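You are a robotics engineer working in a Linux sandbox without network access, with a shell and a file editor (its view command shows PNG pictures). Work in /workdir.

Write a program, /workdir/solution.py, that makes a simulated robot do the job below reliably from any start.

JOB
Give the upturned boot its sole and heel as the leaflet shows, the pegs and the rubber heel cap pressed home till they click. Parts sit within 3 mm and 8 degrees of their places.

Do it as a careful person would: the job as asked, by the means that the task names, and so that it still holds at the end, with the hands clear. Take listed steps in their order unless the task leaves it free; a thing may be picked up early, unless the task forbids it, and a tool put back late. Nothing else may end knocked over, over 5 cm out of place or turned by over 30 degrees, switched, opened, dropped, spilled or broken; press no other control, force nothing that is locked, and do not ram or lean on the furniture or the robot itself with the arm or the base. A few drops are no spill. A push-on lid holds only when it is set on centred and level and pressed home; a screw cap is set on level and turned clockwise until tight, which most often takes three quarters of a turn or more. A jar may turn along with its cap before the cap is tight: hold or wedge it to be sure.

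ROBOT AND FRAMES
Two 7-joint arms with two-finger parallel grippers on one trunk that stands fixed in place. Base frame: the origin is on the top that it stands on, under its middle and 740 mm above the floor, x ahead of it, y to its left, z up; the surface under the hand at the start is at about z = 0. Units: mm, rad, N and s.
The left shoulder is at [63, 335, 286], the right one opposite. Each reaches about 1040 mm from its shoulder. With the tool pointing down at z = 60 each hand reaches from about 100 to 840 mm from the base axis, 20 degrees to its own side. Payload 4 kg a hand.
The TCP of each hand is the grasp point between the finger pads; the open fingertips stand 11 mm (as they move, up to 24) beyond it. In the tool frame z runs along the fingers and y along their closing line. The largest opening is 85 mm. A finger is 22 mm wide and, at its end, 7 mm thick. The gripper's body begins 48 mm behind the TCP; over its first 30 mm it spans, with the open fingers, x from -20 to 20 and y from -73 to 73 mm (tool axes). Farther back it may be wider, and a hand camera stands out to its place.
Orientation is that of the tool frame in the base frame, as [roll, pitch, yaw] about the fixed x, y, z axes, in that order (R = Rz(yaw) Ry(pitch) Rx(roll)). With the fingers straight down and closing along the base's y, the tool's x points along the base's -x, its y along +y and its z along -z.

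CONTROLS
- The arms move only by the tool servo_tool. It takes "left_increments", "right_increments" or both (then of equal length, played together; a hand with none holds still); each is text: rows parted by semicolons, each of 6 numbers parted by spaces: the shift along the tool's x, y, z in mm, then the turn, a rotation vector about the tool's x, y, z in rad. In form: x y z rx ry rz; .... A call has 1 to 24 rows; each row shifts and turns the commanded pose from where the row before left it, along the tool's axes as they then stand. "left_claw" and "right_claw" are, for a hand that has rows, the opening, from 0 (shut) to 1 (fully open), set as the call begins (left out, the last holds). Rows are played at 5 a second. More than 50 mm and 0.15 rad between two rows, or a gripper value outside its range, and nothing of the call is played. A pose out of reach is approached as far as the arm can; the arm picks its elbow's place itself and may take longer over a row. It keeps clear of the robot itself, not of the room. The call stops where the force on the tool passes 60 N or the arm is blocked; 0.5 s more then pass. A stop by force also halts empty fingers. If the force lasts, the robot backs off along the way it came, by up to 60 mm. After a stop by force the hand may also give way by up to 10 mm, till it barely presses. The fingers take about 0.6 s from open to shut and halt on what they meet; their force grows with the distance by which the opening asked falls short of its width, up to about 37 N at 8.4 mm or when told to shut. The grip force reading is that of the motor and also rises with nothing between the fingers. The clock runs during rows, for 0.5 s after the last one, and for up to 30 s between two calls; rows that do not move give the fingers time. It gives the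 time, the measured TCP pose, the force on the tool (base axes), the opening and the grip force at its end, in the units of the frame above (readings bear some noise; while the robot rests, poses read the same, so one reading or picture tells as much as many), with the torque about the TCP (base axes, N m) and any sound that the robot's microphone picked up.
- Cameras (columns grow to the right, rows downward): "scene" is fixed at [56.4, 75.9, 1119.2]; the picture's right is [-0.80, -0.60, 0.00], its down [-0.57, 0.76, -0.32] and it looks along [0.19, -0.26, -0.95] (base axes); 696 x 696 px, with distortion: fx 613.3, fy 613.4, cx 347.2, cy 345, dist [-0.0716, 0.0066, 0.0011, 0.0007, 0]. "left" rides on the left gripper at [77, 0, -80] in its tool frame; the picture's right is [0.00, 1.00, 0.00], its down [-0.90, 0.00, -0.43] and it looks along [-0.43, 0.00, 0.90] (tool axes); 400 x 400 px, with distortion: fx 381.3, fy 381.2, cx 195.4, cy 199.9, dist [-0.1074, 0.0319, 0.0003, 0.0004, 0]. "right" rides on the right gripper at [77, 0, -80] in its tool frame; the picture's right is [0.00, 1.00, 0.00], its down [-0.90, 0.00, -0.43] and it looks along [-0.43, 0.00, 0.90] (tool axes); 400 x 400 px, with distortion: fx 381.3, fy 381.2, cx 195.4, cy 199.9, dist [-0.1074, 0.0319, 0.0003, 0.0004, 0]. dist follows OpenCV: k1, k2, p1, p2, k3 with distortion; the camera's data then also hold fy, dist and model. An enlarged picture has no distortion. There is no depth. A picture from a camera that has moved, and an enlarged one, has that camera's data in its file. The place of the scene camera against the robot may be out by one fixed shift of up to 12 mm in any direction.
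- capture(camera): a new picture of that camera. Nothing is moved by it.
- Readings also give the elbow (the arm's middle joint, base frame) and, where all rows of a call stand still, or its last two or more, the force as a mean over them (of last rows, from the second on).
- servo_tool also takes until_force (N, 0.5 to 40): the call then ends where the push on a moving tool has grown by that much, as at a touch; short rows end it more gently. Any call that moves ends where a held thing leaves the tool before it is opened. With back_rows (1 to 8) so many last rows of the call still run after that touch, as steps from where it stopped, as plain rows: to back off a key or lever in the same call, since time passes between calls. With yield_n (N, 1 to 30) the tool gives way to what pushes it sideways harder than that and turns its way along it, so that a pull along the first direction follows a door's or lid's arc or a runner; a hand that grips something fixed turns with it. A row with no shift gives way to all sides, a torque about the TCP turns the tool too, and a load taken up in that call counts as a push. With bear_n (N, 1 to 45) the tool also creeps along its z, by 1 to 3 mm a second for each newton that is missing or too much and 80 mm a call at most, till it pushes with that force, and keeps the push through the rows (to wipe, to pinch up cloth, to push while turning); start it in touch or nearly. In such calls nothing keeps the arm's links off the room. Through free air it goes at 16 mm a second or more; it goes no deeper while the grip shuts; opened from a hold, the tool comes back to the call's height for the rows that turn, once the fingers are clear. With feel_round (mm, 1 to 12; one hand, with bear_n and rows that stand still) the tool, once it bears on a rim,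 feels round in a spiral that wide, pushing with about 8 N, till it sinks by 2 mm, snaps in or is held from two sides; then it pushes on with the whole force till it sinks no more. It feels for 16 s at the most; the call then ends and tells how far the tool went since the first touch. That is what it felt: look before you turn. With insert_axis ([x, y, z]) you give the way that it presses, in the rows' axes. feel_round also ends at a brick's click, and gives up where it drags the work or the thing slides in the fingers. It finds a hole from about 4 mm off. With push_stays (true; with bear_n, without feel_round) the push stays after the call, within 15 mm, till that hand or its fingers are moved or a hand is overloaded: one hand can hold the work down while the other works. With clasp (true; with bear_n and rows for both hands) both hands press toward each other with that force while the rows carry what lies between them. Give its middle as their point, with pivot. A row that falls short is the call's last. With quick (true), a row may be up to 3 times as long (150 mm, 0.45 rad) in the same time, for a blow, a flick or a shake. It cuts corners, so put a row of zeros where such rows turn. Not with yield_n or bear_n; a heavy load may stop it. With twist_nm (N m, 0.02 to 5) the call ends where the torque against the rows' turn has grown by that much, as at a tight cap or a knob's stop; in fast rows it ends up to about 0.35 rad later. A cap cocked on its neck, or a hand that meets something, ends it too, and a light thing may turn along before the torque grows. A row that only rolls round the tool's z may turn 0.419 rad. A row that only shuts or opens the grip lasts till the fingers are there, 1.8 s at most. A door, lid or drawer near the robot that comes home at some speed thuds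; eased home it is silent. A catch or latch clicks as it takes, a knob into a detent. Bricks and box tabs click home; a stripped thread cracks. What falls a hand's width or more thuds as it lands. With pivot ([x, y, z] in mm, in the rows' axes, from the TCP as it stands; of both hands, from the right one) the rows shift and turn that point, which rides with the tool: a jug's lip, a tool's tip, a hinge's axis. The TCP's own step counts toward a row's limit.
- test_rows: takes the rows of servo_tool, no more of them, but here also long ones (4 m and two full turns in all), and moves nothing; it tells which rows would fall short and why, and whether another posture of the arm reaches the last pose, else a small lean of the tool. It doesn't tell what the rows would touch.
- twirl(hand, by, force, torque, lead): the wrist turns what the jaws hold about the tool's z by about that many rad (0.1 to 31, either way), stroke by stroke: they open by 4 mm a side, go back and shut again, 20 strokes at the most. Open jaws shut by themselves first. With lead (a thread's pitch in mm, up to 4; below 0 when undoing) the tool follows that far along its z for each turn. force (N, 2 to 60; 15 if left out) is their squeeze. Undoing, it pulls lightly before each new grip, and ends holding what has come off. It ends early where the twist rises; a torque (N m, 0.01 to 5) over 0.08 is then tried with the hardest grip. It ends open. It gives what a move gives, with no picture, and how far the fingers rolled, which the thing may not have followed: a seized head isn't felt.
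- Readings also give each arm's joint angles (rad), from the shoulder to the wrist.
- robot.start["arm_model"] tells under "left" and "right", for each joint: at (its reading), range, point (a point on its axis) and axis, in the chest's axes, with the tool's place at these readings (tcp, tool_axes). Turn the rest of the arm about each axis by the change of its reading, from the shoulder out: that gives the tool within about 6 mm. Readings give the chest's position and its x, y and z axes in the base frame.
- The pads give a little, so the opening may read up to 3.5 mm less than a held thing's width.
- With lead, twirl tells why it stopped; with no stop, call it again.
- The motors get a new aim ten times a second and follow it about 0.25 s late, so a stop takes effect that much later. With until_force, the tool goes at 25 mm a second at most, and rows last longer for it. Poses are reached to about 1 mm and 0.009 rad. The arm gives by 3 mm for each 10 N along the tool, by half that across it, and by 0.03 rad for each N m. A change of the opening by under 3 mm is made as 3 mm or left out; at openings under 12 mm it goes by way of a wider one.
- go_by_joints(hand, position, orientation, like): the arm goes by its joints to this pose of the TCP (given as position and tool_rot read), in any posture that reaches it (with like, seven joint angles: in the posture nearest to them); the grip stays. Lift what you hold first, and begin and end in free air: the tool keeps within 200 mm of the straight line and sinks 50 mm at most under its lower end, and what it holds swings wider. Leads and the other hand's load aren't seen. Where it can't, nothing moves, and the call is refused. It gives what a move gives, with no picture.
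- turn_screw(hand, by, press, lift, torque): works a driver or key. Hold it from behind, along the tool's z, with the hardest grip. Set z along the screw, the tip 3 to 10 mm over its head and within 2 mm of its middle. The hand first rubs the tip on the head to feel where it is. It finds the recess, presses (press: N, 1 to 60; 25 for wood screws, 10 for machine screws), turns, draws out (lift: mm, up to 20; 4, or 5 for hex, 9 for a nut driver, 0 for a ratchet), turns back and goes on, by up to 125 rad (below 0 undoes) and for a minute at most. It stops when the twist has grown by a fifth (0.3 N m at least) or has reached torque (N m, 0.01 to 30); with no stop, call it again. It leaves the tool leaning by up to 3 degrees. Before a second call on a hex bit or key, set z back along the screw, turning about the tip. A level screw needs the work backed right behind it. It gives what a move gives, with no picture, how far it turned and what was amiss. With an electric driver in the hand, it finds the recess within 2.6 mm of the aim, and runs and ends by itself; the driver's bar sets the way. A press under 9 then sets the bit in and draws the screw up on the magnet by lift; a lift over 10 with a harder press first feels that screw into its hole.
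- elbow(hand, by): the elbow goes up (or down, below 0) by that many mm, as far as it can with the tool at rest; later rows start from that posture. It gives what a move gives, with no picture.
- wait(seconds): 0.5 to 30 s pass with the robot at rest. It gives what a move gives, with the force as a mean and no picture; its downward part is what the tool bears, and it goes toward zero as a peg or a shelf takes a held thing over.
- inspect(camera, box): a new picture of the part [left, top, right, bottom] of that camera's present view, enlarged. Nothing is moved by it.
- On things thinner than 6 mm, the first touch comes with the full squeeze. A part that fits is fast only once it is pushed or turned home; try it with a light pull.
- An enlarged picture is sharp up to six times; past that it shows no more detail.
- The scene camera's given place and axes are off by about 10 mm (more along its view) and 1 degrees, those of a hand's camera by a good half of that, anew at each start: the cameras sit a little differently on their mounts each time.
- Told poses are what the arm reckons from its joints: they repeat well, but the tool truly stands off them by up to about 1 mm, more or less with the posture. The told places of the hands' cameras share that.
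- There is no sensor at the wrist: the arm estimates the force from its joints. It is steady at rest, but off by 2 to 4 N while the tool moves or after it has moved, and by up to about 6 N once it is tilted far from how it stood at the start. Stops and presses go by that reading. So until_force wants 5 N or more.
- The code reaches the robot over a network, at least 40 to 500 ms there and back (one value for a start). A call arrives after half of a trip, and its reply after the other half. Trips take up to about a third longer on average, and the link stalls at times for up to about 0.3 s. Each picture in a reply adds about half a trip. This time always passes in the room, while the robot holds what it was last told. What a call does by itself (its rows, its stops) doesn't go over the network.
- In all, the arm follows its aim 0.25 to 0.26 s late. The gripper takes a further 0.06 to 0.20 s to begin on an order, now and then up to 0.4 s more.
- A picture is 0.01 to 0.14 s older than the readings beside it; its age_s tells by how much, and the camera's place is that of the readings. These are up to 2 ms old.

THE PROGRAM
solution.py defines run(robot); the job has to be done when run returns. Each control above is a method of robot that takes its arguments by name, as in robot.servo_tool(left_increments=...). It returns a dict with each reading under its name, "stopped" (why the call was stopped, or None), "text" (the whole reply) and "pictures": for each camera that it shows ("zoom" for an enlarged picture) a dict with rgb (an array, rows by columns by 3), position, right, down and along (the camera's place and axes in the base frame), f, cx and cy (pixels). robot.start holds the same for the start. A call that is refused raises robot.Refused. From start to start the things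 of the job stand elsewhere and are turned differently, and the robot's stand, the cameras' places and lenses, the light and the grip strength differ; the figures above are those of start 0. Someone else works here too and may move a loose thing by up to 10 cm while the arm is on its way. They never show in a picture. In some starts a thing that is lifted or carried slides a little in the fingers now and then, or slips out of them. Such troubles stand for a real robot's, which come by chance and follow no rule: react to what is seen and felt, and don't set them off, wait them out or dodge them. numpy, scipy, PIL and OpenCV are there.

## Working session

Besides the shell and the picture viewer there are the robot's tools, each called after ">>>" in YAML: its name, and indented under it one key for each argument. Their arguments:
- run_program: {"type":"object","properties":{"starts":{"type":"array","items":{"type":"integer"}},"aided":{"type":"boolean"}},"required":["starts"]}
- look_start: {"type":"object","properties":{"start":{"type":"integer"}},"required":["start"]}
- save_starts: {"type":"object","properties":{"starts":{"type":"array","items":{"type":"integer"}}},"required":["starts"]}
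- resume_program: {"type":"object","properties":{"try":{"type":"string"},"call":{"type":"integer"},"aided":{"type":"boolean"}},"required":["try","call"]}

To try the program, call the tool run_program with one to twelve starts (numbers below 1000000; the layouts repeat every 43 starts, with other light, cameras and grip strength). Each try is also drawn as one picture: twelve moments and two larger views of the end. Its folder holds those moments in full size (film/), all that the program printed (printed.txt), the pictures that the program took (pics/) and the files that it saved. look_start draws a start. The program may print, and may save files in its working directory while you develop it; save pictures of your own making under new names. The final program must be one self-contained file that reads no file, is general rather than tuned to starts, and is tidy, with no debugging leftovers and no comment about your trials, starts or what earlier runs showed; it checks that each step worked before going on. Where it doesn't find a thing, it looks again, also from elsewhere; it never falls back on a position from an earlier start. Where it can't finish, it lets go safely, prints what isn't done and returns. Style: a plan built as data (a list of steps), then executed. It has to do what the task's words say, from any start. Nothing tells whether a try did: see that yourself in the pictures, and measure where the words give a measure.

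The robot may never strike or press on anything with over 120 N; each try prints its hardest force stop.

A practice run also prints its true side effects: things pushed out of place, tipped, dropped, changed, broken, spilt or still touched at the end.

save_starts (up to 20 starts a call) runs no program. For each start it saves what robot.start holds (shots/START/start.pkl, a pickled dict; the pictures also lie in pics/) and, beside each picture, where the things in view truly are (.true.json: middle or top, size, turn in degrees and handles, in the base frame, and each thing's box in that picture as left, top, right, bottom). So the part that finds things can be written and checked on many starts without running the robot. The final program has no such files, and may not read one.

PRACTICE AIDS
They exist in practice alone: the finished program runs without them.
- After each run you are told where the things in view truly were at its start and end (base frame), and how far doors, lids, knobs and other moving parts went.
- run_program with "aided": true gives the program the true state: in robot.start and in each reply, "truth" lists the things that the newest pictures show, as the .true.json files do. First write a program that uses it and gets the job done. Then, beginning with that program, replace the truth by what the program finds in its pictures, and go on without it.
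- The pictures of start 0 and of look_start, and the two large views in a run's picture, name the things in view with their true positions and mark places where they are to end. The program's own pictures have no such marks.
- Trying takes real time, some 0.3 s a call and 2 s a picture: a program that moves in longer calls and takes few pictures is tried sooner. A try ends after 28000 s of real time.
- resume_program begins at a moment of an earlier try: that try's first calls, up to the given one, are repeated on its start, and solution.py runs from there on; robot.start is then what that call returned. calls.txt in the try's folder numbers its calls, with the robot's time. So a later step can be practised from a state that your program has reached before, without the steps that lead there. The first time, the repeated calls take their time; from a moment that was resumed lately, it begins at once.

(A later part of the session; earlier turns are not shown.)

View /workdir/runs/014_start17/film.png

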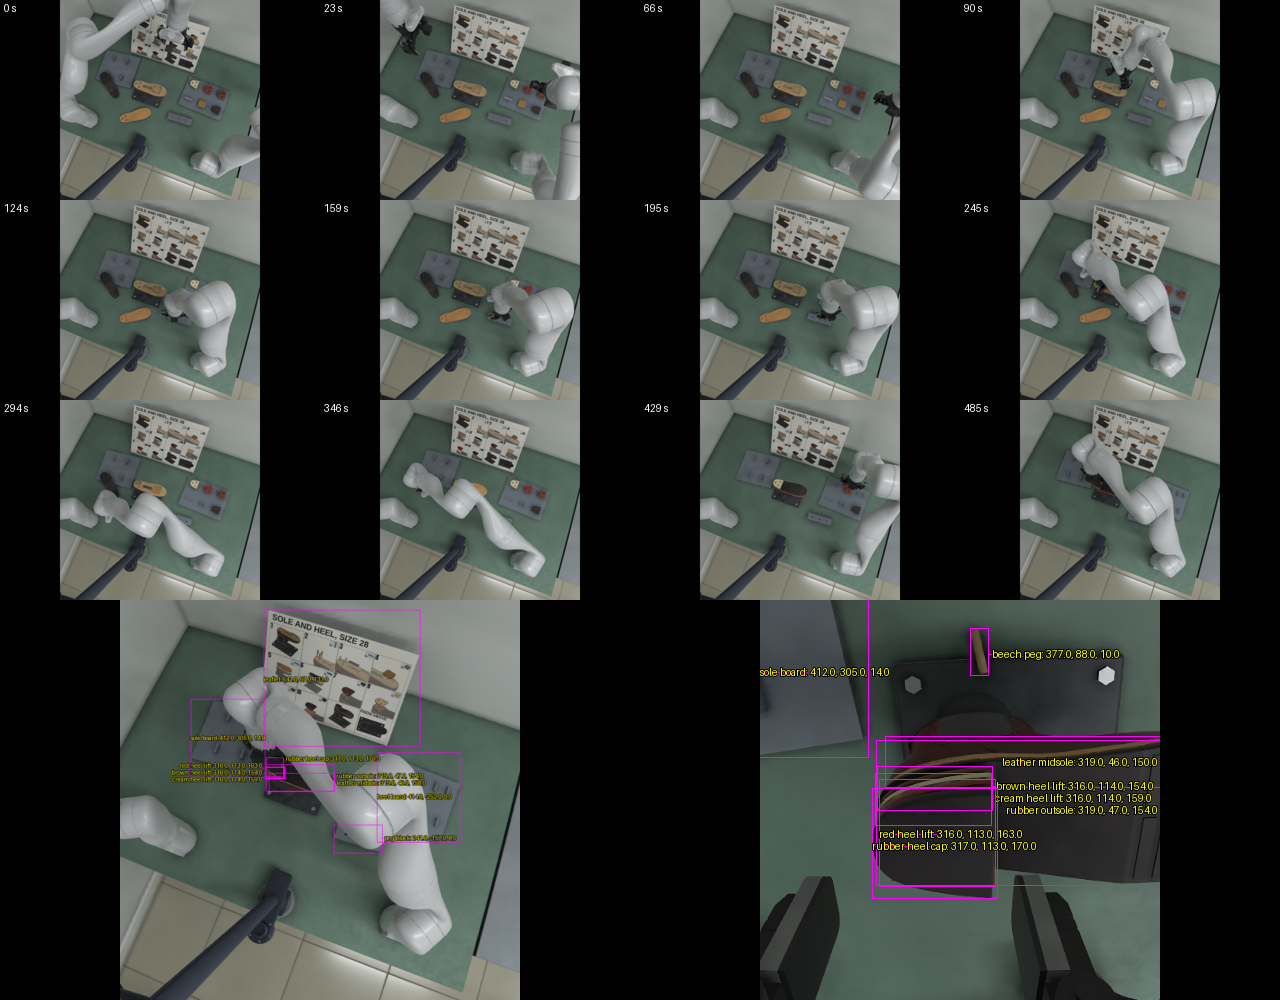

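```bash
cd /workdir; cat build.sh; wc -l dev/p*.py; cat dev/p1_geometry.py dev/p2_shapes.py
```

```text
#!/bin/sh
# build.sh [final|exp]
cd /workdir
case "$1" in
final) cat dev/p[0-8]_*.py > solution.py;;
exp) cat dev/p[0-8]_*.py dev/x_exp.py dev/x_debug.py > solution.py;;
*) cat dev/p[0-8]_*.py dev/x_debug.py > solution.py;;
esac
python3 -m py_compile solution.py && wc -l solution.py
   88 dev/p1_geometry.py
  125 dev/p2_shapes.py
  251 dev/p3_vision.py
  323 dev/p4_motion.py
  128 dev/p5_job.py
   76 dev/p6_parts.py
  165 dev/p7_steps.py
   13 dev/p8_run.py
 1169 total
"""Gives the upturned boot its pegs, shank, filler, soles, heel lifts and heel cap.

The hands' cameras find each part by its colour and outline and measure its pose by its edges. Each part is measured
where it lies, again in the fingers, and once more on the boot. Lengths are in mm, poses are 4 x 4 matrices.
"""
from collections import namedtuple
from itertools import product

import cv2
import numpy as np
from scipy.interpolate import CubicSpline
from scipy.linalg import block_diag
from scipy.ndimage import gaussian_filter1d
from scipy.optimize import least_squares
from scipy.spatial.transform import Rotation


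# ---------------------------------------------------------------------------------------------------------- geometry

UP = np.array([0.0, 0.0, 1.0])
DEGREE = np.pi / 180


def length(vectors):
    return np.linalg.norm(vectors, axis=-1)


def unit(vectors):
    return np.asarray(vectors, float) / np.maximum(length(vectors), 1e-9)[..., None]


def turn(vector):
    """The rotation matrix of a rotation vector."""
    return cv2.Rodrigues(np.asarray(vector, float))[0]


def pose(rotation=np.eye(3), position=(0, 0, 0)):
    matrix = np.eye(4)
    matrix[:3, :3], matrix[:3, 3] = rotation, position
    return matrix


def move(x=0.0, y=0.0, z=0.0, roll=0.0, pitch=0.0, yaw=0.0):
    return pose(turn([0, 0, yaw]) @ turn([0, pitch, 0]) @ turn([roll, 0, 0]), (x, y, z))


def nudge(step):
    """The pose of a shift and a rotation vector."""
    return pose(turn(step[3:]), step[:3])


def inverse(frame):
    return pose(frame[:3, :3].T, -frame[:3, :3].T @ frame[:3, 3])


def apply(frame, points):
    return np.asarray(points, float) @ frame[:3, :3].T + frame[:3, 3]


def gap(start, end):
    """The shift and the rotation vector that lead from one pose to another, in the axes of the first."""
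    between = inverse(start) @ end
    return np.r_[between[:3, 3], Rotation.from_matrix(between[:3, :3]).as_rotvec()]


def raised(frame, height):
    return move(z=height) @ frame


def heading(frame):
    return np.arctan2(frame[1, 0], frame[0, 0])


def downward(yaw=0.0, pitch=0.0):
    """A tool that points down with its camera's side toward yaw; a positive pitch swings the fingers to that side."""
    return move(yaw=yaw, roll=np.pi) @ move(pitch=pitch)


def box_distance(points, low, high):
    """Signed distance of points from a box."""
    beyond = np.maximum(np.subtract(low, points), np.subtract(points, high))
    return length(np.maximum(beyond, 0)) + np.minimum(beyond.max(-1), 0)


def rod_distance(points, start, end):
    """Distance of points from a straight piece of line."""
    axis, offset = np.subtract(end, start), points - np.asarray(start, float)
    return length(offset - np.clip(offset @ axis / (axis @ axis), 0, 1)[..., None] * axis)


# ------------------------------------------------------------------------------------------------------------ shapes
# The boot's frame has its origin in the rear peg hole, x toward the toe and z up. Soles, lifts and the cap have theirs
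# under their rear hole, the other parts under their middle.

INSOLE = [(-12.4, 0), (-11, -9.2), (-5.4, -16.1), (5, -20.6), (20, -23.7), (40, -25.7), (58, -26.9), (76, -28.5),
          (94, -29.8), (112, -30.1), (130.1, -28.5), (146.4, -24.3), (158.6, -18.2), (167, -10.7), (171, -0.1),
          (170.6, 10.2), (165.5, 19.4), (155.9, 25.4), (141.9, 29.8), (126, 31.5), (110, 31.4), (93.9, 29.5),
          (77.9, 26.9), (66, 25.1), (56, 24.5), (40, 24.6), (20, 23.5), (5, 20.7), (-5.4, 16.1), (-11, 9.2)]
HOLES = [(22, -12), (22, 12), (0, 0)]
HEEL_MIDDLE = np.mean(HOLES, axis=0)
BREAST = 36.0           # where the flat front of the heel lies
SEAT_HEIGHT = 142.6     # of the boot's heel seat above the table
RAMP = np.arctan2(9.42, 54.7)
PEG_LENGTH, PEG_RADIUS, PEG_CHAMFER = 34.5, 3.0, 1.2

# A colour as log(red / green), log(blue / green) and log(green), each less that of the table, and their tolerances.
Colour = namedtuple("Colour", "red blue light hue_spread light_spread", defaults=(0.06, 0.35))


def arch(x):
    """Height of the insole along the boot."""
    return np.interp(x, [39.3, 94, 141, 241], [0, 9.42, 9.42, -4.2])


def resample(loop, spacing):
    """Evenly spaced points along a closed polygon."""
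    loop = np.vstack([loop, loop[:1]])
    run = np.r_[0, np.cumsum(length(np.diff(loop, axis=0)))]
    spots = np.linspace(0, run[-1], int(run[-1] / spacing), endpoint=False)
    return np.c_[np.interp(spots, run, loop[:, 0]), np.interp(spots, run, loop[:, 1])]


def sole_outline(margin):
    knots = np.array(INSOLE + INSOLE[:1])
    run = np.r_[0, np.cumsum(length(np.diff(knots, axis=0)))]
    curve, spots = CubicSpline(run, knots, bc_type="periodic"), np.arange(0, run[-1], 0.5)
    return curve(spots) + margin * unit(curve(spots, 1))[:, ::-1] * [1, -1]


def heel_outline(margin):
    outline = sole_outline(margin)
    return outline[outline[:, 0] <= BREAST + 0.25]


def rounded_box(x, y, size_x, size_y, radius):
    angles = (np.arange(64) + 0.5) * np.pi / 32
    ring = np.c_[np.cos(angles), np.sin(angles)]
    return (x, y) + np.sign(ring) * (size_x / 2 - radius, size_y / 2 - radius) + radius * ring


def peg_holes(radius):
    return [rounded_box(x, y, 2 * radius, 2 * radius, radius) for x, y in HOLES]


class Plate:
    """A flat or arched part, given by the outlines in its upper face (all anticlockwise)."""

    def __init__(self, outline, thickness, colour, holes=(), pockets=(), arched=False, top=None):
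        self.outline, self.holes, self.thickness, self.colour = outline, holes, thickness, colour
        self.top = thickness if top is None else top
        self.arched = arched
        self.size = np.ptp(outline[:, 0])
        self.middle = self.on_top((outline.min(0) + outline.max(0))[None] / 2)[0]
        loops = [(outline, 1, 1.2 + self.size / 80)] + [(loop, -1, 1.3) for loop in holes]
        edges = []
        for loop, side, spacing in loops + [(loop, -1, 4.0) for loop in pockets]:
            fine = self.on_top(resample(loop, spacing / 4))
            tangents = unit(np.roll(fine, -1, axis=0) - np.roll(fine, 1, axis=0))
            edges.append(np.c_[fine, tangents, side * np.cross(tangents, UP), np.full(len(fine), side > 0)][::4])
        edges = np.vstack(edges)
        self.points, self.tangents, self.outward = edges[:, :3], edges[:, 3:6], edges[:, 6:9]
        self.walls = edges[:, 9] * thickness
        self.inner = (self.points - 2.0 * self.outward)[self.walls > 0]

    def on_top(self, places):
        return np.c_[places, self.top + self.arched * arch(places[:, 0])]

    def edges(self, eye):
        """Points on the edges seen from the eye, their tangents, outward directions and the walls under them."""
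        return self.points, self.tangents, self.outward, self.walls


class Peg:
    """A chamfered dowel along z."""

    size, colour = PEG_LENGTH, Colour(0.42, -0.2, -0.05, 0.12, 0.5)
    middle = PEG_LENGTH / 2 * UP
    inner = np.outer(np.arange(2, PEG_LENGTH - 1), UP)

    def edges(self, eye):
        """The silhouette from the eye: two straight sides and the two rounded ends."""
        view = unit(self.middle - eye)
        side = unit(np.cross(view, UP))
        along = np.cross(side, view)
        heights = np.outer(np.linspace(2, PEG_LENGTH - 2, 26), UP)
        points = [heights + PEG_RADIUS * side, heights - PEG_RADIUS * side]
        outward = [np.tile(side, (26, 1)), np.tile(-side, (26, 1))]
        angles = np.linspace(25, 155, 9) * DEGREE
        for end, sign in ((0, -1), (PEG_LENGTH, 1)):
            normals = np.outer(np.cos(angles), side) + sign * np.outer(np.sin(angles), along)
            spokes = unit(normals * [1, 1, 0])
            face = end * UP + (PEG_RADIUS - PEG_CHAMFER) * spokes
            shoulder = (end - sign * PEG_CHAMFER) * UP + PEG_RADIUS * spokes
            points.append(np.where(np.sum((face - shoulder) * normals, axis=1, keepdims=True) > 0, face, shoulder))
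            outward.append(normals)
        points, outward = np.vstack(points), np.vstack(outward)
        tangents = np.cross(view, outward)
        tangents[:52] = UP
        return points, tangents, outward, np.zeros(len(points))


BOOT = Plate(sole_outline(0), 7.0, Colour(0.33, -0.175, 0.27), peg_holes(3.25), arched=True, top=0,
             pockets=[rounded_box(66.5, 0, 52, 14, 3.2), rounded_box(118, 3.5, 44, 42, 8.2)])
PEG_BLOCK = Plate(rounded_box(0, 0, 140, 40, 0.5), 16.0, Colour(0.125, 0.155, 0.03, 0.05))
PEG = Peg()
SHANK = Plate(rounded_box(0, 0, 50, 12, 3.1), 1.5, Colour(0.17, 0.12, 0.45, 0.035, 0.4))
CORK = Plate(rounded_box(0, 0, 42, 40, 8.3), 4.0, Colour(0.48, -0.33, 0.03, 0.08))
MIDSOLE = Plate(sole_outline(1.5), 4.0, Colour(0.48, -0.32, 0.1, 0.07), peg_holes(3.5), arched=True)
OUTSOLE = Plate(sole_outline(1.5), 4.5, Colour(0.25, 0.115, -0.68), peg_holes(3.5), arched=True)
BROWN_LIFT = Plate(heel_outline(0.5), 4.4, Colour(0.55, -0.085, -0.5, 0.08), peg_holes(3.55))
CREAM_LIFT = Plate(heel_outline(-0.33), 4.4, Colour(0.26, -0.085, 0.46), peg_holes(3.55))
RED_LIFT = Plate(heel_outline(-1.1), 4.4, Colour(0.92, 0.01, -0.66, 0.14), peg_holes(3.55))
CAP = Plate(heel_outline(-1.63), 6.6, Colour(0.245, 0.115, -0.65))
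```

```bash
cd /workdir; cat dev/p3_vision.py
```

```text
# ------------------------------------------------------------------------------------------------------------ vision

# A measured pose, its covariance (shift and turn about the shape's middle) and the share of its edges that were found.
Fit = namedtuple("Fit", "pose doubt support")
Hint = namedtuple("Hint", "score pose")


def fingertip(width):
    """How far the fingertips stand beyond the TCP at an opening."""
    return np.sqrt(57.15 ** 2 - (width / 2 - 5.3) ** 2) - 32.5


def camera_pose(data):
    axes = np.c_[data["right"], data["down"], data["along"]]
    return pose(Rotation.from_matrix(axes).as_matrix(), data["position"])


def shades(rgb):
    """log(red / green), log(blue / green) and log(green) of colours."""
    logs = np.log(np.maximum(rgb, 0) + 4)
    return np.stack([logs[..., 0] - logs[..., 1], logs[..., 2] - logs[..., 1], logs[..., 1]], axis=-1)


class Lens:
    """What is learned about one camera: the error of its mount and the hue in which it shows the table."""

    def __init__(self):
        self.error = np.eye(4)
        self.hues = np.empty((0, 2))
        self.table_hue = np.array([-0.2, -0.1])

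    def learn_hue(self, picture):
        hues = picture.shades[::6, ::6, :2].reshape(-1, 2)
        self.hues = np.vstack([self.hues, hues[(hues[:, 0] < -0.06) & (hues[:, 1] < 0.04)]])
        if len(self.hues) > 400:
            greenness = -self.hues.sum(1)
            self.table_hue = np.median(self.hues[greenness >= np.percentile(greenness, 70)], axis=0)
            for _ in range(4):
                self.table_hue = self.hues[length(self.hues - self.table_hue) < 0.06].mean(0)


class Picture:
    """One picture with its camera's geometry. tool and width place the fingers; balls stand for arms in the view."""

    def __init__(self, data, lens, tool=None, width=None, balls=np.empty((0, 4))):
        self.lens, self.tool, self.width = lens, tool, width
        self.told = camera_pose(data)
        self.focal = np.array([data["f"], data.get("fy", data["f"])])
        self.centre = np.array([data["cx"], data["cy"]]) - 0.5
        self.distortion = np.array(data.get("dist", np.zeros(5)))
        self.rgb = cv2.GaussianBlur(np.float32(data["rgb"]), (0, 0), 0.6)
        self.shades = shades(cv2.GaussianBlur(self.rgb, (0, 0), 0.8))
        grid = np.stack(np.meshgrid(*[np.linspace(0, len(self.rgb) - 1, 80)] * 2), axis=-1)
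        rays, offsets = self.rays(grid), balls[:, :3] - self.camera[:3, 3]
        hidden = self.behind_fingers(self.camera[:3, 3] + 300 * rays)
        hidden |= np.any(rays @ offsets.T > np.sqrt(np.maximum(length(offsets) ** 2 - balls[:, 3] ** 2, 0)), axis=1)
        self.clear = cv2.resize(np.float32(~hidden).reshape(80, 80), self.rgb.shape[1::-1])

    @property
    def camera(self):
        return self.told @ self.lens.error

    def project(self, points):
        """Pixels of points; those far off the view come out as -1."""
        local = apply(inverse(self.camera), points)
        depth = np.maximum(local[..., 2], 1e-3)
        x, y = local[..., 0] / depth, local[..., 1] / depth
        (k1, k2, p1, p2, _), r = self.distortion, x * x + y * y
        gain = 1 + k1 * r + k2 * r * r
        flat = np.stack([x * gain + 2 * p1 * x * y + p2 * (r + 2 * x * x),
                         y * gain + 2 * p2 * x * y + p1 * (r + 2 * y * y)], axis=-1)
        return np.where((r < 1.2)[..., None], flat * self.focal + self.centre, -1).astype(np.float32)

    def behind_fingers(self, points):
        hidden = np.zeros(points.shape[:-1], bool)
        if self.tool is not None:
            eye = apply(inverse(self.tool), self.camera[:3, 3])
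            rays = apply(inverse(self.tool), points) - eye + 1e-6
            half, tip = self.width / 2, fingertip(self.width)
            for side, (deep, low) in product((1, -1), ((9, tip + 0.7), (16, tip - 5), (30, tip - 32))):
                corners = np.array([[-12, side * (half - 0.3), -60], [12, side * (half + deep), low]]) - eye
                first, second = corners[0] / rays, corners[1] / rays
                enter, leave = np.minimum(first, second).max(-1), np.maximum(first, second).min(-1)
                hidden |= (enter < leave) & (enter < 1)
        return hidden

    def sample(self, image, points):
        """The values of an image of this picture at a grid of points, and which of the points are in the frame."""
        pixels = self.project(points)
        inside = np.all((pixels >= 0) & (pixels <= np.array(image.shape[1::-1]) - 1), axis=-1)
        values = cv2.remap(image, pixels.reshape(len(points), -1, 2), None, cv2.INTER_LINEAR)
        return values.reshape(points.shape[:-1] + image.shape[2:]), inside

    def table(self):
        """Which pixels show the table."""
        return (length(self.shades[..., :2] - self.lens.table_hue) < 0.06) & (self.clear > 0.9)

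    def likeness(self, colour):
        """How well each pixel matches a colour, from 0 to 1."""
        misfit = (length(self.shades[..., :2] - self.lens.table_hue - colour[:2]) / colour.hue_spread) ** 2
        table = self.table()
        if table.mean() > 0.04:
            light = self.shades[..., 2] - np.median(self.shades[..., 2][table])
            misfit += ((light - colour.light) / colour.light_spread) ** 2
        glare = (self.rgb.min(-1) > 225) & (colour.light > 0.35)
        return np.float32(np.maximum(1 / (1 + (misfit / 2) ** 2), 0.8 * glare) * self.clear)

    def rays(self, pixels):
        matrix = np.array([[self.focal[0], 0, self.centre[0]], [0, self.focal[1], self.centre[1]], [0, 0, 1]])
        flat = cv2.undistortPoints(np.float64(pixels).reshape(-1, 1, 2), matrix, self.distortion).reshape(-1, 2)
        return unit(np.c_[flat, np.ones(len(flat))]) @ self.camera[:3, :3].T

    def ground(self, mask, height=0.0):
        """Where the rays of the marked pixels meet a level plane; those that run nearly level are left out."""
        rays, eye = self.rays(np.argwhere(mask)[:, ::-1]) if mask.any() else np.empty((0, 3)), self.camera[:3, 3]
        rays = rays[rays[:, 2] < -0.3]
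        return eye + rays * ((height - eye[2]) / rays[:, 2:])

    def trace(self, shape, frame, reach, keep):
        """Looks across each edge of a posed shape for where the shape's own colour ends.

        Gives the edge points and their directions across the view, how far out the edge was found, how far out the
        foot of its wall would show, how distinct it is, and the size of a pixel.
        """
        eye = apply(inverse(frame), self.camera[:3, 3])
        points, tangents, outward, walls = shape.edges(eye)
        across = unit(np.cross(tangents, points - eye))
        across *= np.sign(np.sum(across * outward, axis=1))[:, None]
        foot = np.maximum(-walls * across[:, 2], 0)
        pixel = length(shape.middle - eye) / self.focal[0]
        step = max(pixel / 2, reach / 16)
        offsets = np.arange(-reach - 7 * step, reach + foot.max() + 7 * step, step)
        lines = points[:, None] + offsets[:, None] * across[:, None]
        strips = lines[:, :, None] + np.linspace(-1, 1, 5)[:, None] * max(pixel, 0.6) * tangents[:, None, None]
        colours, inside = self.sample(self.rgb, apply(frame, strips))
        profile = colours.mean(2)

        def in_view(spots):
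            return ~self.behind_fingers(apply(frame, spots)) & keep(spots)

        own, shown = self.sample(self.rgb, apply(frame, shape.inner)[:, None])
        shown = shown[:, 0] & in_view(shape.inner)
        seen = inside.all((1, 2)) & in_view(points) & in_view(points + (0.4 + pixel) * across) & (shown.sum() > 3)
        if not seen.any():
            return np.empty((0, 10))
        change = np.log(profile + 10) - np.log(np.median(own[shown, 0], axis=0) + 10)
        light = change.mean(-1, keepdims=True)
        change = (change - light) / 0.11 + light / 0.6
        rise = length(gaussian_filter1d(change, 2.0, axis=1, order=1, mode="nearest"))
        rise = rise / np.hypot(1, rise / 0.25) / (1 + np.sum(np.roll(change, 5, axis=1) ** 2, axis=-1))
        astray = offsets - np.clip(offsets, 0, foot[:, None])
        peak = (rise * np.exp(-(astray / (reach + step)) ** 2))[:, 5:-7].argmax(1) + 5
        rows = np.arange(len(points))
        distinct = np.clip(rise[rows, peak] / 0.04, 0, 1)
        slope = length(gaussian_filter1d(profile, 2.0, axis=1, order=1, mode="nearest"))
        for _ in range(4):
            peak = peak - 1 + slope[rows[:, None], peak[:, None] + [-1, 0, 1]].argmax(1)
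        before, top, after = slope[rows[:, None], peak[:, None] + [-1, 0, 1]].T
        found = offsets[peak] + step * np.clip((after - before) / np.maximum(4 * top - 2 * (before + after), 1e-6), -1, 1)
        return np.c_[points, across, found, foot, distinct, np.full(len(points), pixel)][seen]


def everywhere(points):
    return np.ones(points.shape[:-1], bool)


def doubt(x, y, z, roll, pitch, yaw):
    return np.diag(np.square([x, y, z, roll, pitch, yaw]))


def fit(shape, pictures, guess, guess_doubt, reach=4.0, keep=everywhere):
    """The pose near a guess that lays a shape's edges on those in some pictures. keep picks the points that can show.

    The last picture counts as exact and gives the support. The others may be shifted against it by what an arm errs,
    and the shape may show a little fatter or thinner than it is.
    """
    about, frame, earlier = move(*shape.middle), guess, pictures[:-1]
    slack = [0.12] + [0.4 if picture.lens is pictures[-1].lens else 1.5 for picture in earlier for _ in range(3)]
    prior = block_diag(np.linalg.inv(guess_doubt), np.diag(1 / np.square(slack)))
    step = np.zeros(len(prior))
    for round_ in range(9):
        span = max(reach * 0.68 ** round_, max(slack) + 0.4)
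        traces = [picture.trace(shape, frame, span, keep) for picture in pictures]
        if len(traces[-1]) < 10:
            return Fit(guess, guess_doubt, 0.0)
        edges, source = np.vstack(traces), np.repeat(np.arange(len(traces)), [len(trace) for trace in traces])
        points, across, (found, foot, distinct, pixel) = edges[:, :3], edges[:, 3:6], edges[:, 6:].T
        slopes = np.column_stack([across, np.cross(points - shape.middle, across), np.ones(len(edges))]
                                 + [across * (source == index)[:, None] for index in range(len(earlier))])
        noise = 0.08 + 0.25 * pixel
        trust = np.minimum(1, 30 / np.bincount(source)[source]) * distinct / noise ** 2
        drift = np.r_[gap(guess @ about, frame @ about), np.zeros(len(slack))]
        step[:6] = 0
        for scale in span * np.array([0.8, 0.5, 0.3, 0.3]):
            miss = found - slopes @ step
            miss -= np.clip(miss, 0, foot) if round_ < 2 else foot * (miss > foot / 2)
            weights = trust / (1 + (miss / np.maximum(scale, 1.5 * noise)) ** 2) ** 2
            firmness = slopes.T @ (weights[:, None] * slopes) + prior
            step += np.linalg.solve(firmness, slopes.T @ (weights * miss) - prior @ (drift + step))
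        frame = frame @ about @ nudge(step[:6]) @ inverse(about)
    agrees = (np.abs(miss) < 3 * noise) & (distinct > 0.5)
    return Fit(frame, np.linalg.inv(firmness)[:6, :6], np.mean(agrees[source == len(earlier)]))


def spot(shape, picture, height, near=None, radius=0.0, count=3):
    """The best places for a level shape whose top is at a height, by colour: anywhere in the picture, or near a point."""
    cell = max(0.8, shape.size / 100)
    margin = shape.size / 2 + 12
    likeness = picture.likeness(shape.colour)
    if near is None:
        extent = picture.ground(cv2.blur(likeness, (3, 3)) > 0.5, height)[:, :2]
        if len(extent) < 8:
            return []
        low, high = np.maximum(extent.min(0), -700) - margin, np.minimum(extent.max(0), 850) + margin
    else:
        low, high = near[:2] - radius - margin, near[:2] + radius + margin
    if np.any(high - low < 2 * margin):
        return []
    x, y = np.meshgrid(np.arange(low[0], high[0] + cell, cell), np.arange(low[1], high[1] + cell, cell))
    plane = np.stack([x, y, np.full_like(x, height)], axis=-1)
    view, inside = picture.sample(likeness, plane)
    view *= inside
    half = int(margin / cell)
    best, best_yaw = -1.0, 0.0
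    for yaw in np.arange(0, 360, 6) * DEGREE:
        score = cv2.matchTemplate(view, stencil(shape, yaw, cell, half), cv2.TM_CCORR)
        best, best_yaw = np.maximum(score, best), np.where(score > best, yaw, best_yaw)
    hints = []
    for _ in range(count):
        _, score, _, (column, row) = cv2.minMaxLoc(best)
        place = move(*plane[row + half, column + half], yaw=best_yaw[row, column]) @ move(*-shape.middle)
        hints.append(Hint(score, place))
        cv2.circle(best, (column, row), int(0.5 * shape.size / cell), -1, -1)
    return [hint for hint in hints if hint.score > 0.15]


def stencil(shape, yaw, cell, half):
    """Weights that add up the likeness inside a turned shape and take off that around it and in its holes."""
    def filled(loops):
        mask = np.zeros((2 * half + 1, 2 * half + 1), np.uint8)
        for loop in loops:
            corners = (loop - shape.middle[:2]) @ turn(yaw * UP)[:2, :2].T / cell + half
            cv2.fillPoly(mask, [np.int32(np.round(corners * 16))], 1, shift=4)
        return mask > 0

    body, holes = filled([shape.outline]), filled(shape.holes)
    outside = cv2.distanceTransform(np.uint8(~body), cv2.DIST_L2, 3) * cell
    ring, body = (outside > 2) & (outside < 9), body & ~holes
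    return np.float32(body / body.sum() - 1.6 * ring / ring.sum() - 0.12 * holes / max(holes.sum(), 1))
```

```bash
cd /workdir; cat dev/p4_motion.py
```

```text
# -------------------------------------------------------------------------------------------------------------- room

CLUTTER = 42.0          # nothing loose on the table stands higher
LEAFLET_WIDTH, LEAFLET_DEPTH, LEAFLET_HEIGHT = 420.0, 193.0, 265.0
PAPER = Colour(0.23, 0.08, 0.7, 0.09, 0.3)


class Room:
    """The obstacles: the robot's own stand, the boot, the leaflet, and walls wherever no table top has been seen."""

    def __init__(self, shoulders):
        self.shoulders = shoulders
        self.boot = self.leaflet = self.walls = None
        self.pegs = []
        self.table = np.array([shoulder[:2] + offset for shoulder in shoulders for offset in ([90, 90], [0, 110])] * 9)
        self.paper_edge = np.empty((0, 2))

    def note(self, picture):
        """Takes in where a picture shows bare table, and where white paper borders on it."""
        table = np.uint8(picture.table())
        if table.mean() > 0.04:
            sparse = np.zeros(table.shape, bool)
            sparse[::5, ::5] = True
            bare = cv2.erode(table, np.ones((5, 5))) > 0
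            border = (cv2.dilate(np.uint8(bare), np.ones((15, 15))) > 0) & (picture.likeness(PAPER) > 0.5)
            self.table = np.vstack([self.table, picture.ground(bare & sparse)[:, :2]])
            self.paper_edge = np.vstack([self.paper_edge, picture.ground(border)[:, :2]])
        if self.boot is not None:
            ahead = heading(self.boot) + np.pi / 2
            angles = ahead + np.arange(-20, 115, 5) * DEGREE
            normals = np.c_[np.cos(angles), np.sin(angles)]
            self.leaflet = self.find_leaflet(ahead) or self.leaflet
            offsets = np.sort(self.table @ normals.T, axis=0)[-8]
            if self.leaflet is not None:
                frame, right, left = self.leaflet
                back = apply(frame, (LEAFLET_DEPTH - 20, (right + left) / 2, 0))
                offsets = np.maximum(offsets, normals @ back[:2])
            self.walls = normals, offsets

    def find_leaflet(self, ahead):
        """The frame of the leaflet's lower edge, which is the first long white edge behind the boot, and its ends."""
        lines = []
        for yaw in ahead + np.arange(-25, 26) * DEGREE:
            frame = move(*self.boot[:2, 3], yaw=yaw)
            depth, side = ((self.paper_edge - frame[:2, 3]) @ frame[:2, :2]).T
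            cells = np.histogram2d(depth, side, [np.arange(100, 480, 4), np.arange(-700, 500, 10)])[0] > 0
            runs = (cells[1:] | cells[:-1]).sum(1)
            lines += [(104 + 4 * index, run, frame) for index, run in enumerate(runs) if run >= 13]
        if not lines:
            return None
        nearest = min(line[0] for line in lines)
        depth, _, frame = max((line for line in lines if line[0] < nearest + 110), key=lambda line: line[1])
        frame = frame @ move(x=depth)
        depth, side = ((self.paper_edge - frame[:2, 3]) @ frame[:2, :2]).T
        first, middle, last = np.percentile(side[np.abs(depth) < 5], [3, 50, 97])
        depth, side = ((self.table - frame[:2, 3]) @ frame[:2, :2]).T
        beside = side[(depth > 25) & (depth < 70)]
        right = max(beside[beside < middle].max(initial=-np.inf), min(last - LEAFLET_WIDTH, first) - 10)
        left = min(beside[beside > middle].min(initial=np.inf), max(first + LEAFLET_WIDTH, last) + 10)
        return frame, right, left

    def boot_distance(self, points):
        if self.boot is None:
            return points[:, 2] - 200
        local = apply(inverse(self.boot), points)
        distances = [box_distance(local, (-25, -55, -150), (144, 55, -131)),
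                     box_distance(local, (-17, -32, -150), (80, 32, -1)),
                     box_distance(local, (60, -34, -45), (174, 35, 4))]
        distances += [rod_distance(local, (*hole, 0), (*hole, 23)) - PEG_RADIUS for hole in self.pegs]
        return np.min(distances, axis=0)

    def leaflet_distance(self, points):
        if self.leaflet is None:
            return points[:, 2] - LEAFLET_HEIGHT - 10
        frame, right, left = self.leaflet
        x, y, z = apply(inverse(frame), points).T
        face = (z * LEAFLET_DEPTH - x * LEAFLET_HEIGHT) / np.hypot(LEAFLET_DEPTH, LEAFLET_HEIGHT)
        return np.max([face, z - LEAFLET_HEIGHT, right - y, y - left], axis=0) - 10

    def distance(self, points):
        """How far points are from the nearest obstacle."""
        distances = [self.boot_distance(points), self.leaflet_distance(points),
                     rod_distance(points, (0, 0, 0), (0, 0, 70)) - 55,
                     box_distance(points, (-120, -42, 80), (62, 42, 135)),
                     rod_distance(points, (0, 0, 100), (-60, 0, 1100)) - 40]
        distances += [rod_distance(points, shoulder * [1, 1, 0], shoulder) - 56 for shoulder in self.shoulders]
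        if self.walls is not None:
            normals, offsets = self.walls
            distances.append((offsets - points[:, :2] @ normals.T).min(1))
        return np.min(distances, axis=0)


# -------------------------------------------------------------------------------------------------------------- arms

FULL_OPENING = 85.0
CRUISE = 270.0          # height of the TCP on longer ways


class Trouble(Exception):
    """Something did not go as meant; the step in hand has to start over."""


class Linkage:
    """The joints of one arm."""

    def __init__(self, model, chest):
        self.zero, (self.low, self.high) = np.array(model["at"]), np.array(model["range"]).T
        self.points, self.axes = np.array(model["point"]) + chest, unit(model["axis"])
        self.tool = pose(Rotation.from_matrix(np.transpose(model["tool_axes"])).as_matrix(), model["tcp"] + chest)
        self.shoulder = np.r_[self.points[0, :2], self.points[1, 2]]

    def forward(self, angles):
        """The tool's pose, and a point on and the axis of each joint."""
        rotation, shift = np.eye(3), np.zeros(3)
        points, axes = np.empty((7, 3)), np.empty((7, 3))
        for i in range(7):
            points[i], axes[i] = rotation @ self.points[i] + shift, rotation @ self.axes[i]
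            rotation = turn(axes[i] * (angles[i] - self.zero[i])) @ rotation
            shift = points[i] - rotation @ self.points[i]
        return pose(rotation, shift) @ self.tool, points, axes

    def solve(self, target):
        """Joint angles that reach a pose with the elbow up and some room left in every joint, or None."""
        wrist = target[:3, 3] - 360 * target[:3, 2] - self.shoulder
        angles = np.array([np.sign(self.axes[0, 2]) * np.arctan2(wrist[1], wrist[0]), 0.6, 0, 1.7, 0, 0.84, 0])
        tool, _, axes = self.forward(angles)
        angles[6] = np.arctan2(np.cross(tool[:3, 0], target[:3, 0]) @ axes[6], tool[:3, 0] @ target[:3, 0])
        spare = np.array([0.1, 0.1, 0.1, 0.06, 0.1, 0.08, 0.2])
        low, high, pull = self.low + spare, self.high - spare, np.array([0, 0, 1e-3, 0, 3e-4, 0, 0])
        for _ in range(40):
            angles = np.clip(angles, low, high)
            tool, points, axes = self.forward(angles)
            error = np.r_[(target[:3, 3] - tool[:3, 3]) / 300, cv2.Rodrigues(target[:3, :3] @ tool[:3, :3].T)[0][:, 0]]
            slopes = np.c_[np.cross(axes, tool[:3, 3] - points) / 300, axes].T
            stiffness, drive = slopes.T @ slopes + np.diag(pull + 2e-4), slopes.T @ error - pull * angles
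            step = np.linalg.solve(stiffness, drive)
            free = ~((angles <= low) & (step < 0) | (angles >= high) & (step > 0))
            step[:] = 0
            step[free] = np.linalg.solve(stiffness[np.ix_(free, free)], drive[free])
            if np.abs(step).max() < 1e-3:
                break
            angles = angles + step * min(1, 0.4 / np.abs(step).max())
        return np.clip(angles, low, high) if length(error) < 0.006 else None


def hand_balls(width):
    """Balls (x, y, z, radius) that fill a hand at an opening; the first PAD_BALLS are the ends of its pads."""
    half, tip = width / 2, fingertip(width)
    balls = [(x, side * (half + 4), tip - 4, 4) for x in (-7, 0, 7) for side in (1, -1)]
    for side in (1, -1):
        balls += [(x, side * (half + 7), tip - back, 7) for x in (-5, 5) for back in (13, 24)]
        balls += [(0, side * (half + 13), tip - 40, 17), (0, side * (32 + half / 2), -62, 21)]
    balls += [(0, 0, -72, 26), (0, 0, -105, 45), (0, 0, -150, 45), (0, 0, -205, 48), (0, 0, -260, 48)]
    return np.array(balls + [(80, 0, -92, 30), (45, 0, -110, 30), (55, 0, -190, 35)], float)


PAD_BALLS = 6


def placed(frame, balls):
    return np.c_[apply(frame, balls[:, :3]), balls[:, 3]]


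class Arm:
    """One arm with its hand and camera."""

    def __init__(self, robot, name):
        self.robot, self.name, self.lens = robot, name, Lens()
        self.linkage = Linkage(robot.start["arm_model"][name], np.array(robot.start["chest position"]))
        self.room = self.other = None
        self.read(robot.start)
        self.aim = self.tool
        self.load = np.empty((0, 4))    # balls that fill what the hand carries
        self.first_view = Picture(robot.start["pictures"][name], self.lens, self.tool, self.width)
        self.told_mount = inverse(self.tool) @ self.first_view.told

    def read(self, reply):
        def reading(key):
            return np.array(reply[f"{self.name}_{key}"])

        self.tool = pose(Rotation.from_euler("xyz", reading("tool_rot")).as_matrix(), reading("position"))
        self.angles, self.width, self.force = reading("joint angles"), float(reading("width")), reading("ft_force")

    @property
    def mount(self):
        return self.told_mount @ self.lens.error

    def balls(self, angles, width, tool=None, loaded=True):
        """Balls that fill the hand, its load and the arm."""
        reckoned, joints, _ = self.linkage.forward(angles)
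        links = np.vstack([np.linspace(joints[1], joints[3], 8)[3:], np.linspace(joints[3], joints[5], 7)[1:],
                           [(2 * joints[5] + joints[6]) / 3]])
        hand = placed(reckoned if tool is None else tool, np.vstack([hand_balls(width), self.load[:len(self.load) * loaded]]))
        return np.vstack([hand, np.c_[links, np.full(len(links), 56)]])

    def clearance(self, balls, floor=CLUTTER, alone=False):
        """The gap between balls and the room, a level floor or, unless alone, the other arm."""
        gaps = np.minimum(self.room.distance(balls[:, :3]), balls[:, 2] - floor)
        if not alone:
            other = self.other.balls(self.other.angles, self.other.width)
            gaps = np.minimum(gaps, (length(balls[:, None, :3] - other[:, :3]) - other[:, 3] - 20).min(1))
        return np.min(gaps - balls[:, 3])

    def posture(self, target, margin=12):
        """Joint angles for a pose in free air, or None."""
        angles = self.linkage.solve(target)
        return angles if angles is not None and self.clearance(self.balls(angles, self.width)) > margin else None

    def way_clear(self, start, end):
        steps = int(np.abs(end - start)[:6].sum() / 0.06 + abs(end - start)[6] / 0.2) + 3
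        gaps = [self.clearance(self.balls(angles, self.width)) for angles in np.linspace(start, end, steps)]
        return min(gaps) > min(12, gaps[0] - 2, gaps[-1] - 2)

    def route(self, target):
        """Poses, with their joint angles, by which the arm gets to a target without touching anything, or None."""
        def above(frame, height):
            return raised(frame, max(height - frame[2, 3], 0))

        def detours():
            yield []
            for height in (CRUISE, CRUISE + 110):
                up, over = above(self.aim, height), above(target, height)
                yield from ([up], [over], [up, over])
            for distance, yaw in product((330, 430), np.array([0, -40, 40, -80, 80, -120, 120]) * DEGREE):
                middle = move(*self.linkage.shoulder[:2], CRUISE + 110, yaw=yaw) @ move(distance) @ downward()
                yield from ([middle], [above(self.aim, CRUISE), middle, above(target, CRUISE)])

        goal = self.linkage.solve(target)
        for poses in detours() if goal is not None else ():
            postures = [self.angles] + [self.posture(frame, 5) for frame in poses] + [goal]
            if all(angles is not None for angles in postures):
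                legs = list(zip(postures, postures[1:]))
                if all(abs(end[0] - start[0]) < 1.7 and self.way_clear(start, end) for start, end in legs):
                    return list(zip(poses + [target], postures[1:]))
        return None

    def call(self, control, **arguments):
        try:
            reply = getattr(self.robot, control)(**arguments)
        except self.robot.Refused as refusal:
            raise Trouble(f"the {self.name} arm refused a move: {refusal}") from None
        self.read(reply)
        return reply

    def travel(self, target):
        """Goes to a pose by the joints, round the obstacles."""
        route = self.route(target)
        if route is None:
            raise Trouble(f"the {self.name} arm has no free way")
        for frame, angles in route:
            orientation = Rotation.from_matrix(frame[:3, :3]).as_euler("xyz").tolist()
            reply = self.call("go_by_joints", hand=self.name, position=frame[:3, 3].tolist(), orientation=orientation,
                              like=angles.tolist())
            self.aim = self.tool if reply["stopped"] else frame
            if reply["stopped"]:
                raise Trouble(f"the {self.name} arm was stopped on its way: {reply['stopped']}")

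    def line(self, target, step=15.0, opening=None, rest=0, **options):
        """Moves the tool straight to a pose, then rests for some rows. Gives the reply."""
        start, way = self.aim, gap(self.aim, target)
        count = int(np.ceil(max(min(length(way[:3]) / step, 24 - rest), length(way[3:]) / 0.1) - 1e-6))
        rows = [np.r_[turn(way[3:] * i / count).T @ way[:3], way[3:]] / count for i in range(count)]
        rows += [np.zeros(6)] * max(rest, not rows)
        options[f"{self.name}_increments"] = ";".join(" ".join(f"{value:.5f}" for value in row) for row in rows)
        if opening is not None:
            options[f"{self.name}_claw"] = min(opening / FULL_OPENING, 1.0)
        reply = self.call("servo_tool", **options)
        if not reply["stopped"]:
            self.aim = target
        elif "now lies on" in reply["stopped"] and count:
            self.aim = start @ nudge(way * (gap(start, self.tool)[:3] @ way[:3]) / (way[:3] @ way[:3]))
        else:
            self.aim = self.tool
        return reply

    def glide(self, target, step=15.0, **options):
        """A straight move that must meet nothing."""
        reply = self.line(target, step, **options)
        if reply["stopped"] or length(gap(self.tool, target)[:3]) > 4:
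            raise Trouble(f"the {self.name} hand did not get where it was sent: {reply['stopped']}")

    def open(self, width):
        return self.line(self.aim, opening=width, rest=4)

    def look(self, points=None):
        """A picture by the hand's camera: the whole view, or enlarged round some points."""
        balls = self.other.balls(self.other.angles, self.other.width)
        if points is not None:
            edge = len(self.first_view.rgb)
            pixels = self.first_view.project(apply(self.first_view.tool @ inverse(self.tool), points))
            pixels = np.clip(pixels[pixels[:, 0] != -1], 0, edge)
            side = int(max(np.ptp(pixels, axis=0).max() + 16, edge / 6)) if len(pixels) else edge
            if side < 0.85 * edge:
                corner = np.clip((pixels.min(0) + pixels.max(0) - side) / 2, 0, edge - side).astype(int)
                reply = self.robot.inspect(camera=self.name, box=np.r_[corner, corner + side].tolist())
                return Picture(reply["pictures"]["zoom"], self.lens, self.tool, self.width, balls)
        reply = self.robot.capture(camera=self.name)
        return Picture(reply["pictures"][self.name], self.lens, self.tool, self.width, balls)

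    def viewpoint(self, point, distance, yaw, pitch):
        """The tool's pose from which the camera looks at a point."""
        rotation = downward(yaw, pitch)[:3, :3]
        return pose(rotation, point - rotation @ apply(self.mount, distance * UP))

    def sees(self, tool, point):
        eye = (tool @ self.mount)[:3, 3]
        return self.room.distance(np.linspace(point, eye, 20)[3:]).min() > -5

    def view(self, point, distance, pitches=(20, 0, 40, -20, 55)):
        """Takes the camera to the handiest place from which it has a point in view. Tells whether there is one."""
        choices = []
        for (rank, pitch), yaw in product(enumerate(pitches), heading(self.aim) + np.arange(12) * np.pi / 6):
            tool = self.viewpoint(point, distance, yaw, pitch * DEGREE)
            angles = self.posture(tool) if self.sees(tool, point) else None
            if angles is not None:
                choices.append((np.abs(angles - self.angles).max() + 0.3 * abs(angles[6]) + 1.5 * rank, tool))
        for _, tool in sorted(choices, key=lambda choice: choice[0])[:6]:
            if self.route(tool):
                self.travel(tool)
                return True
        return False
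```

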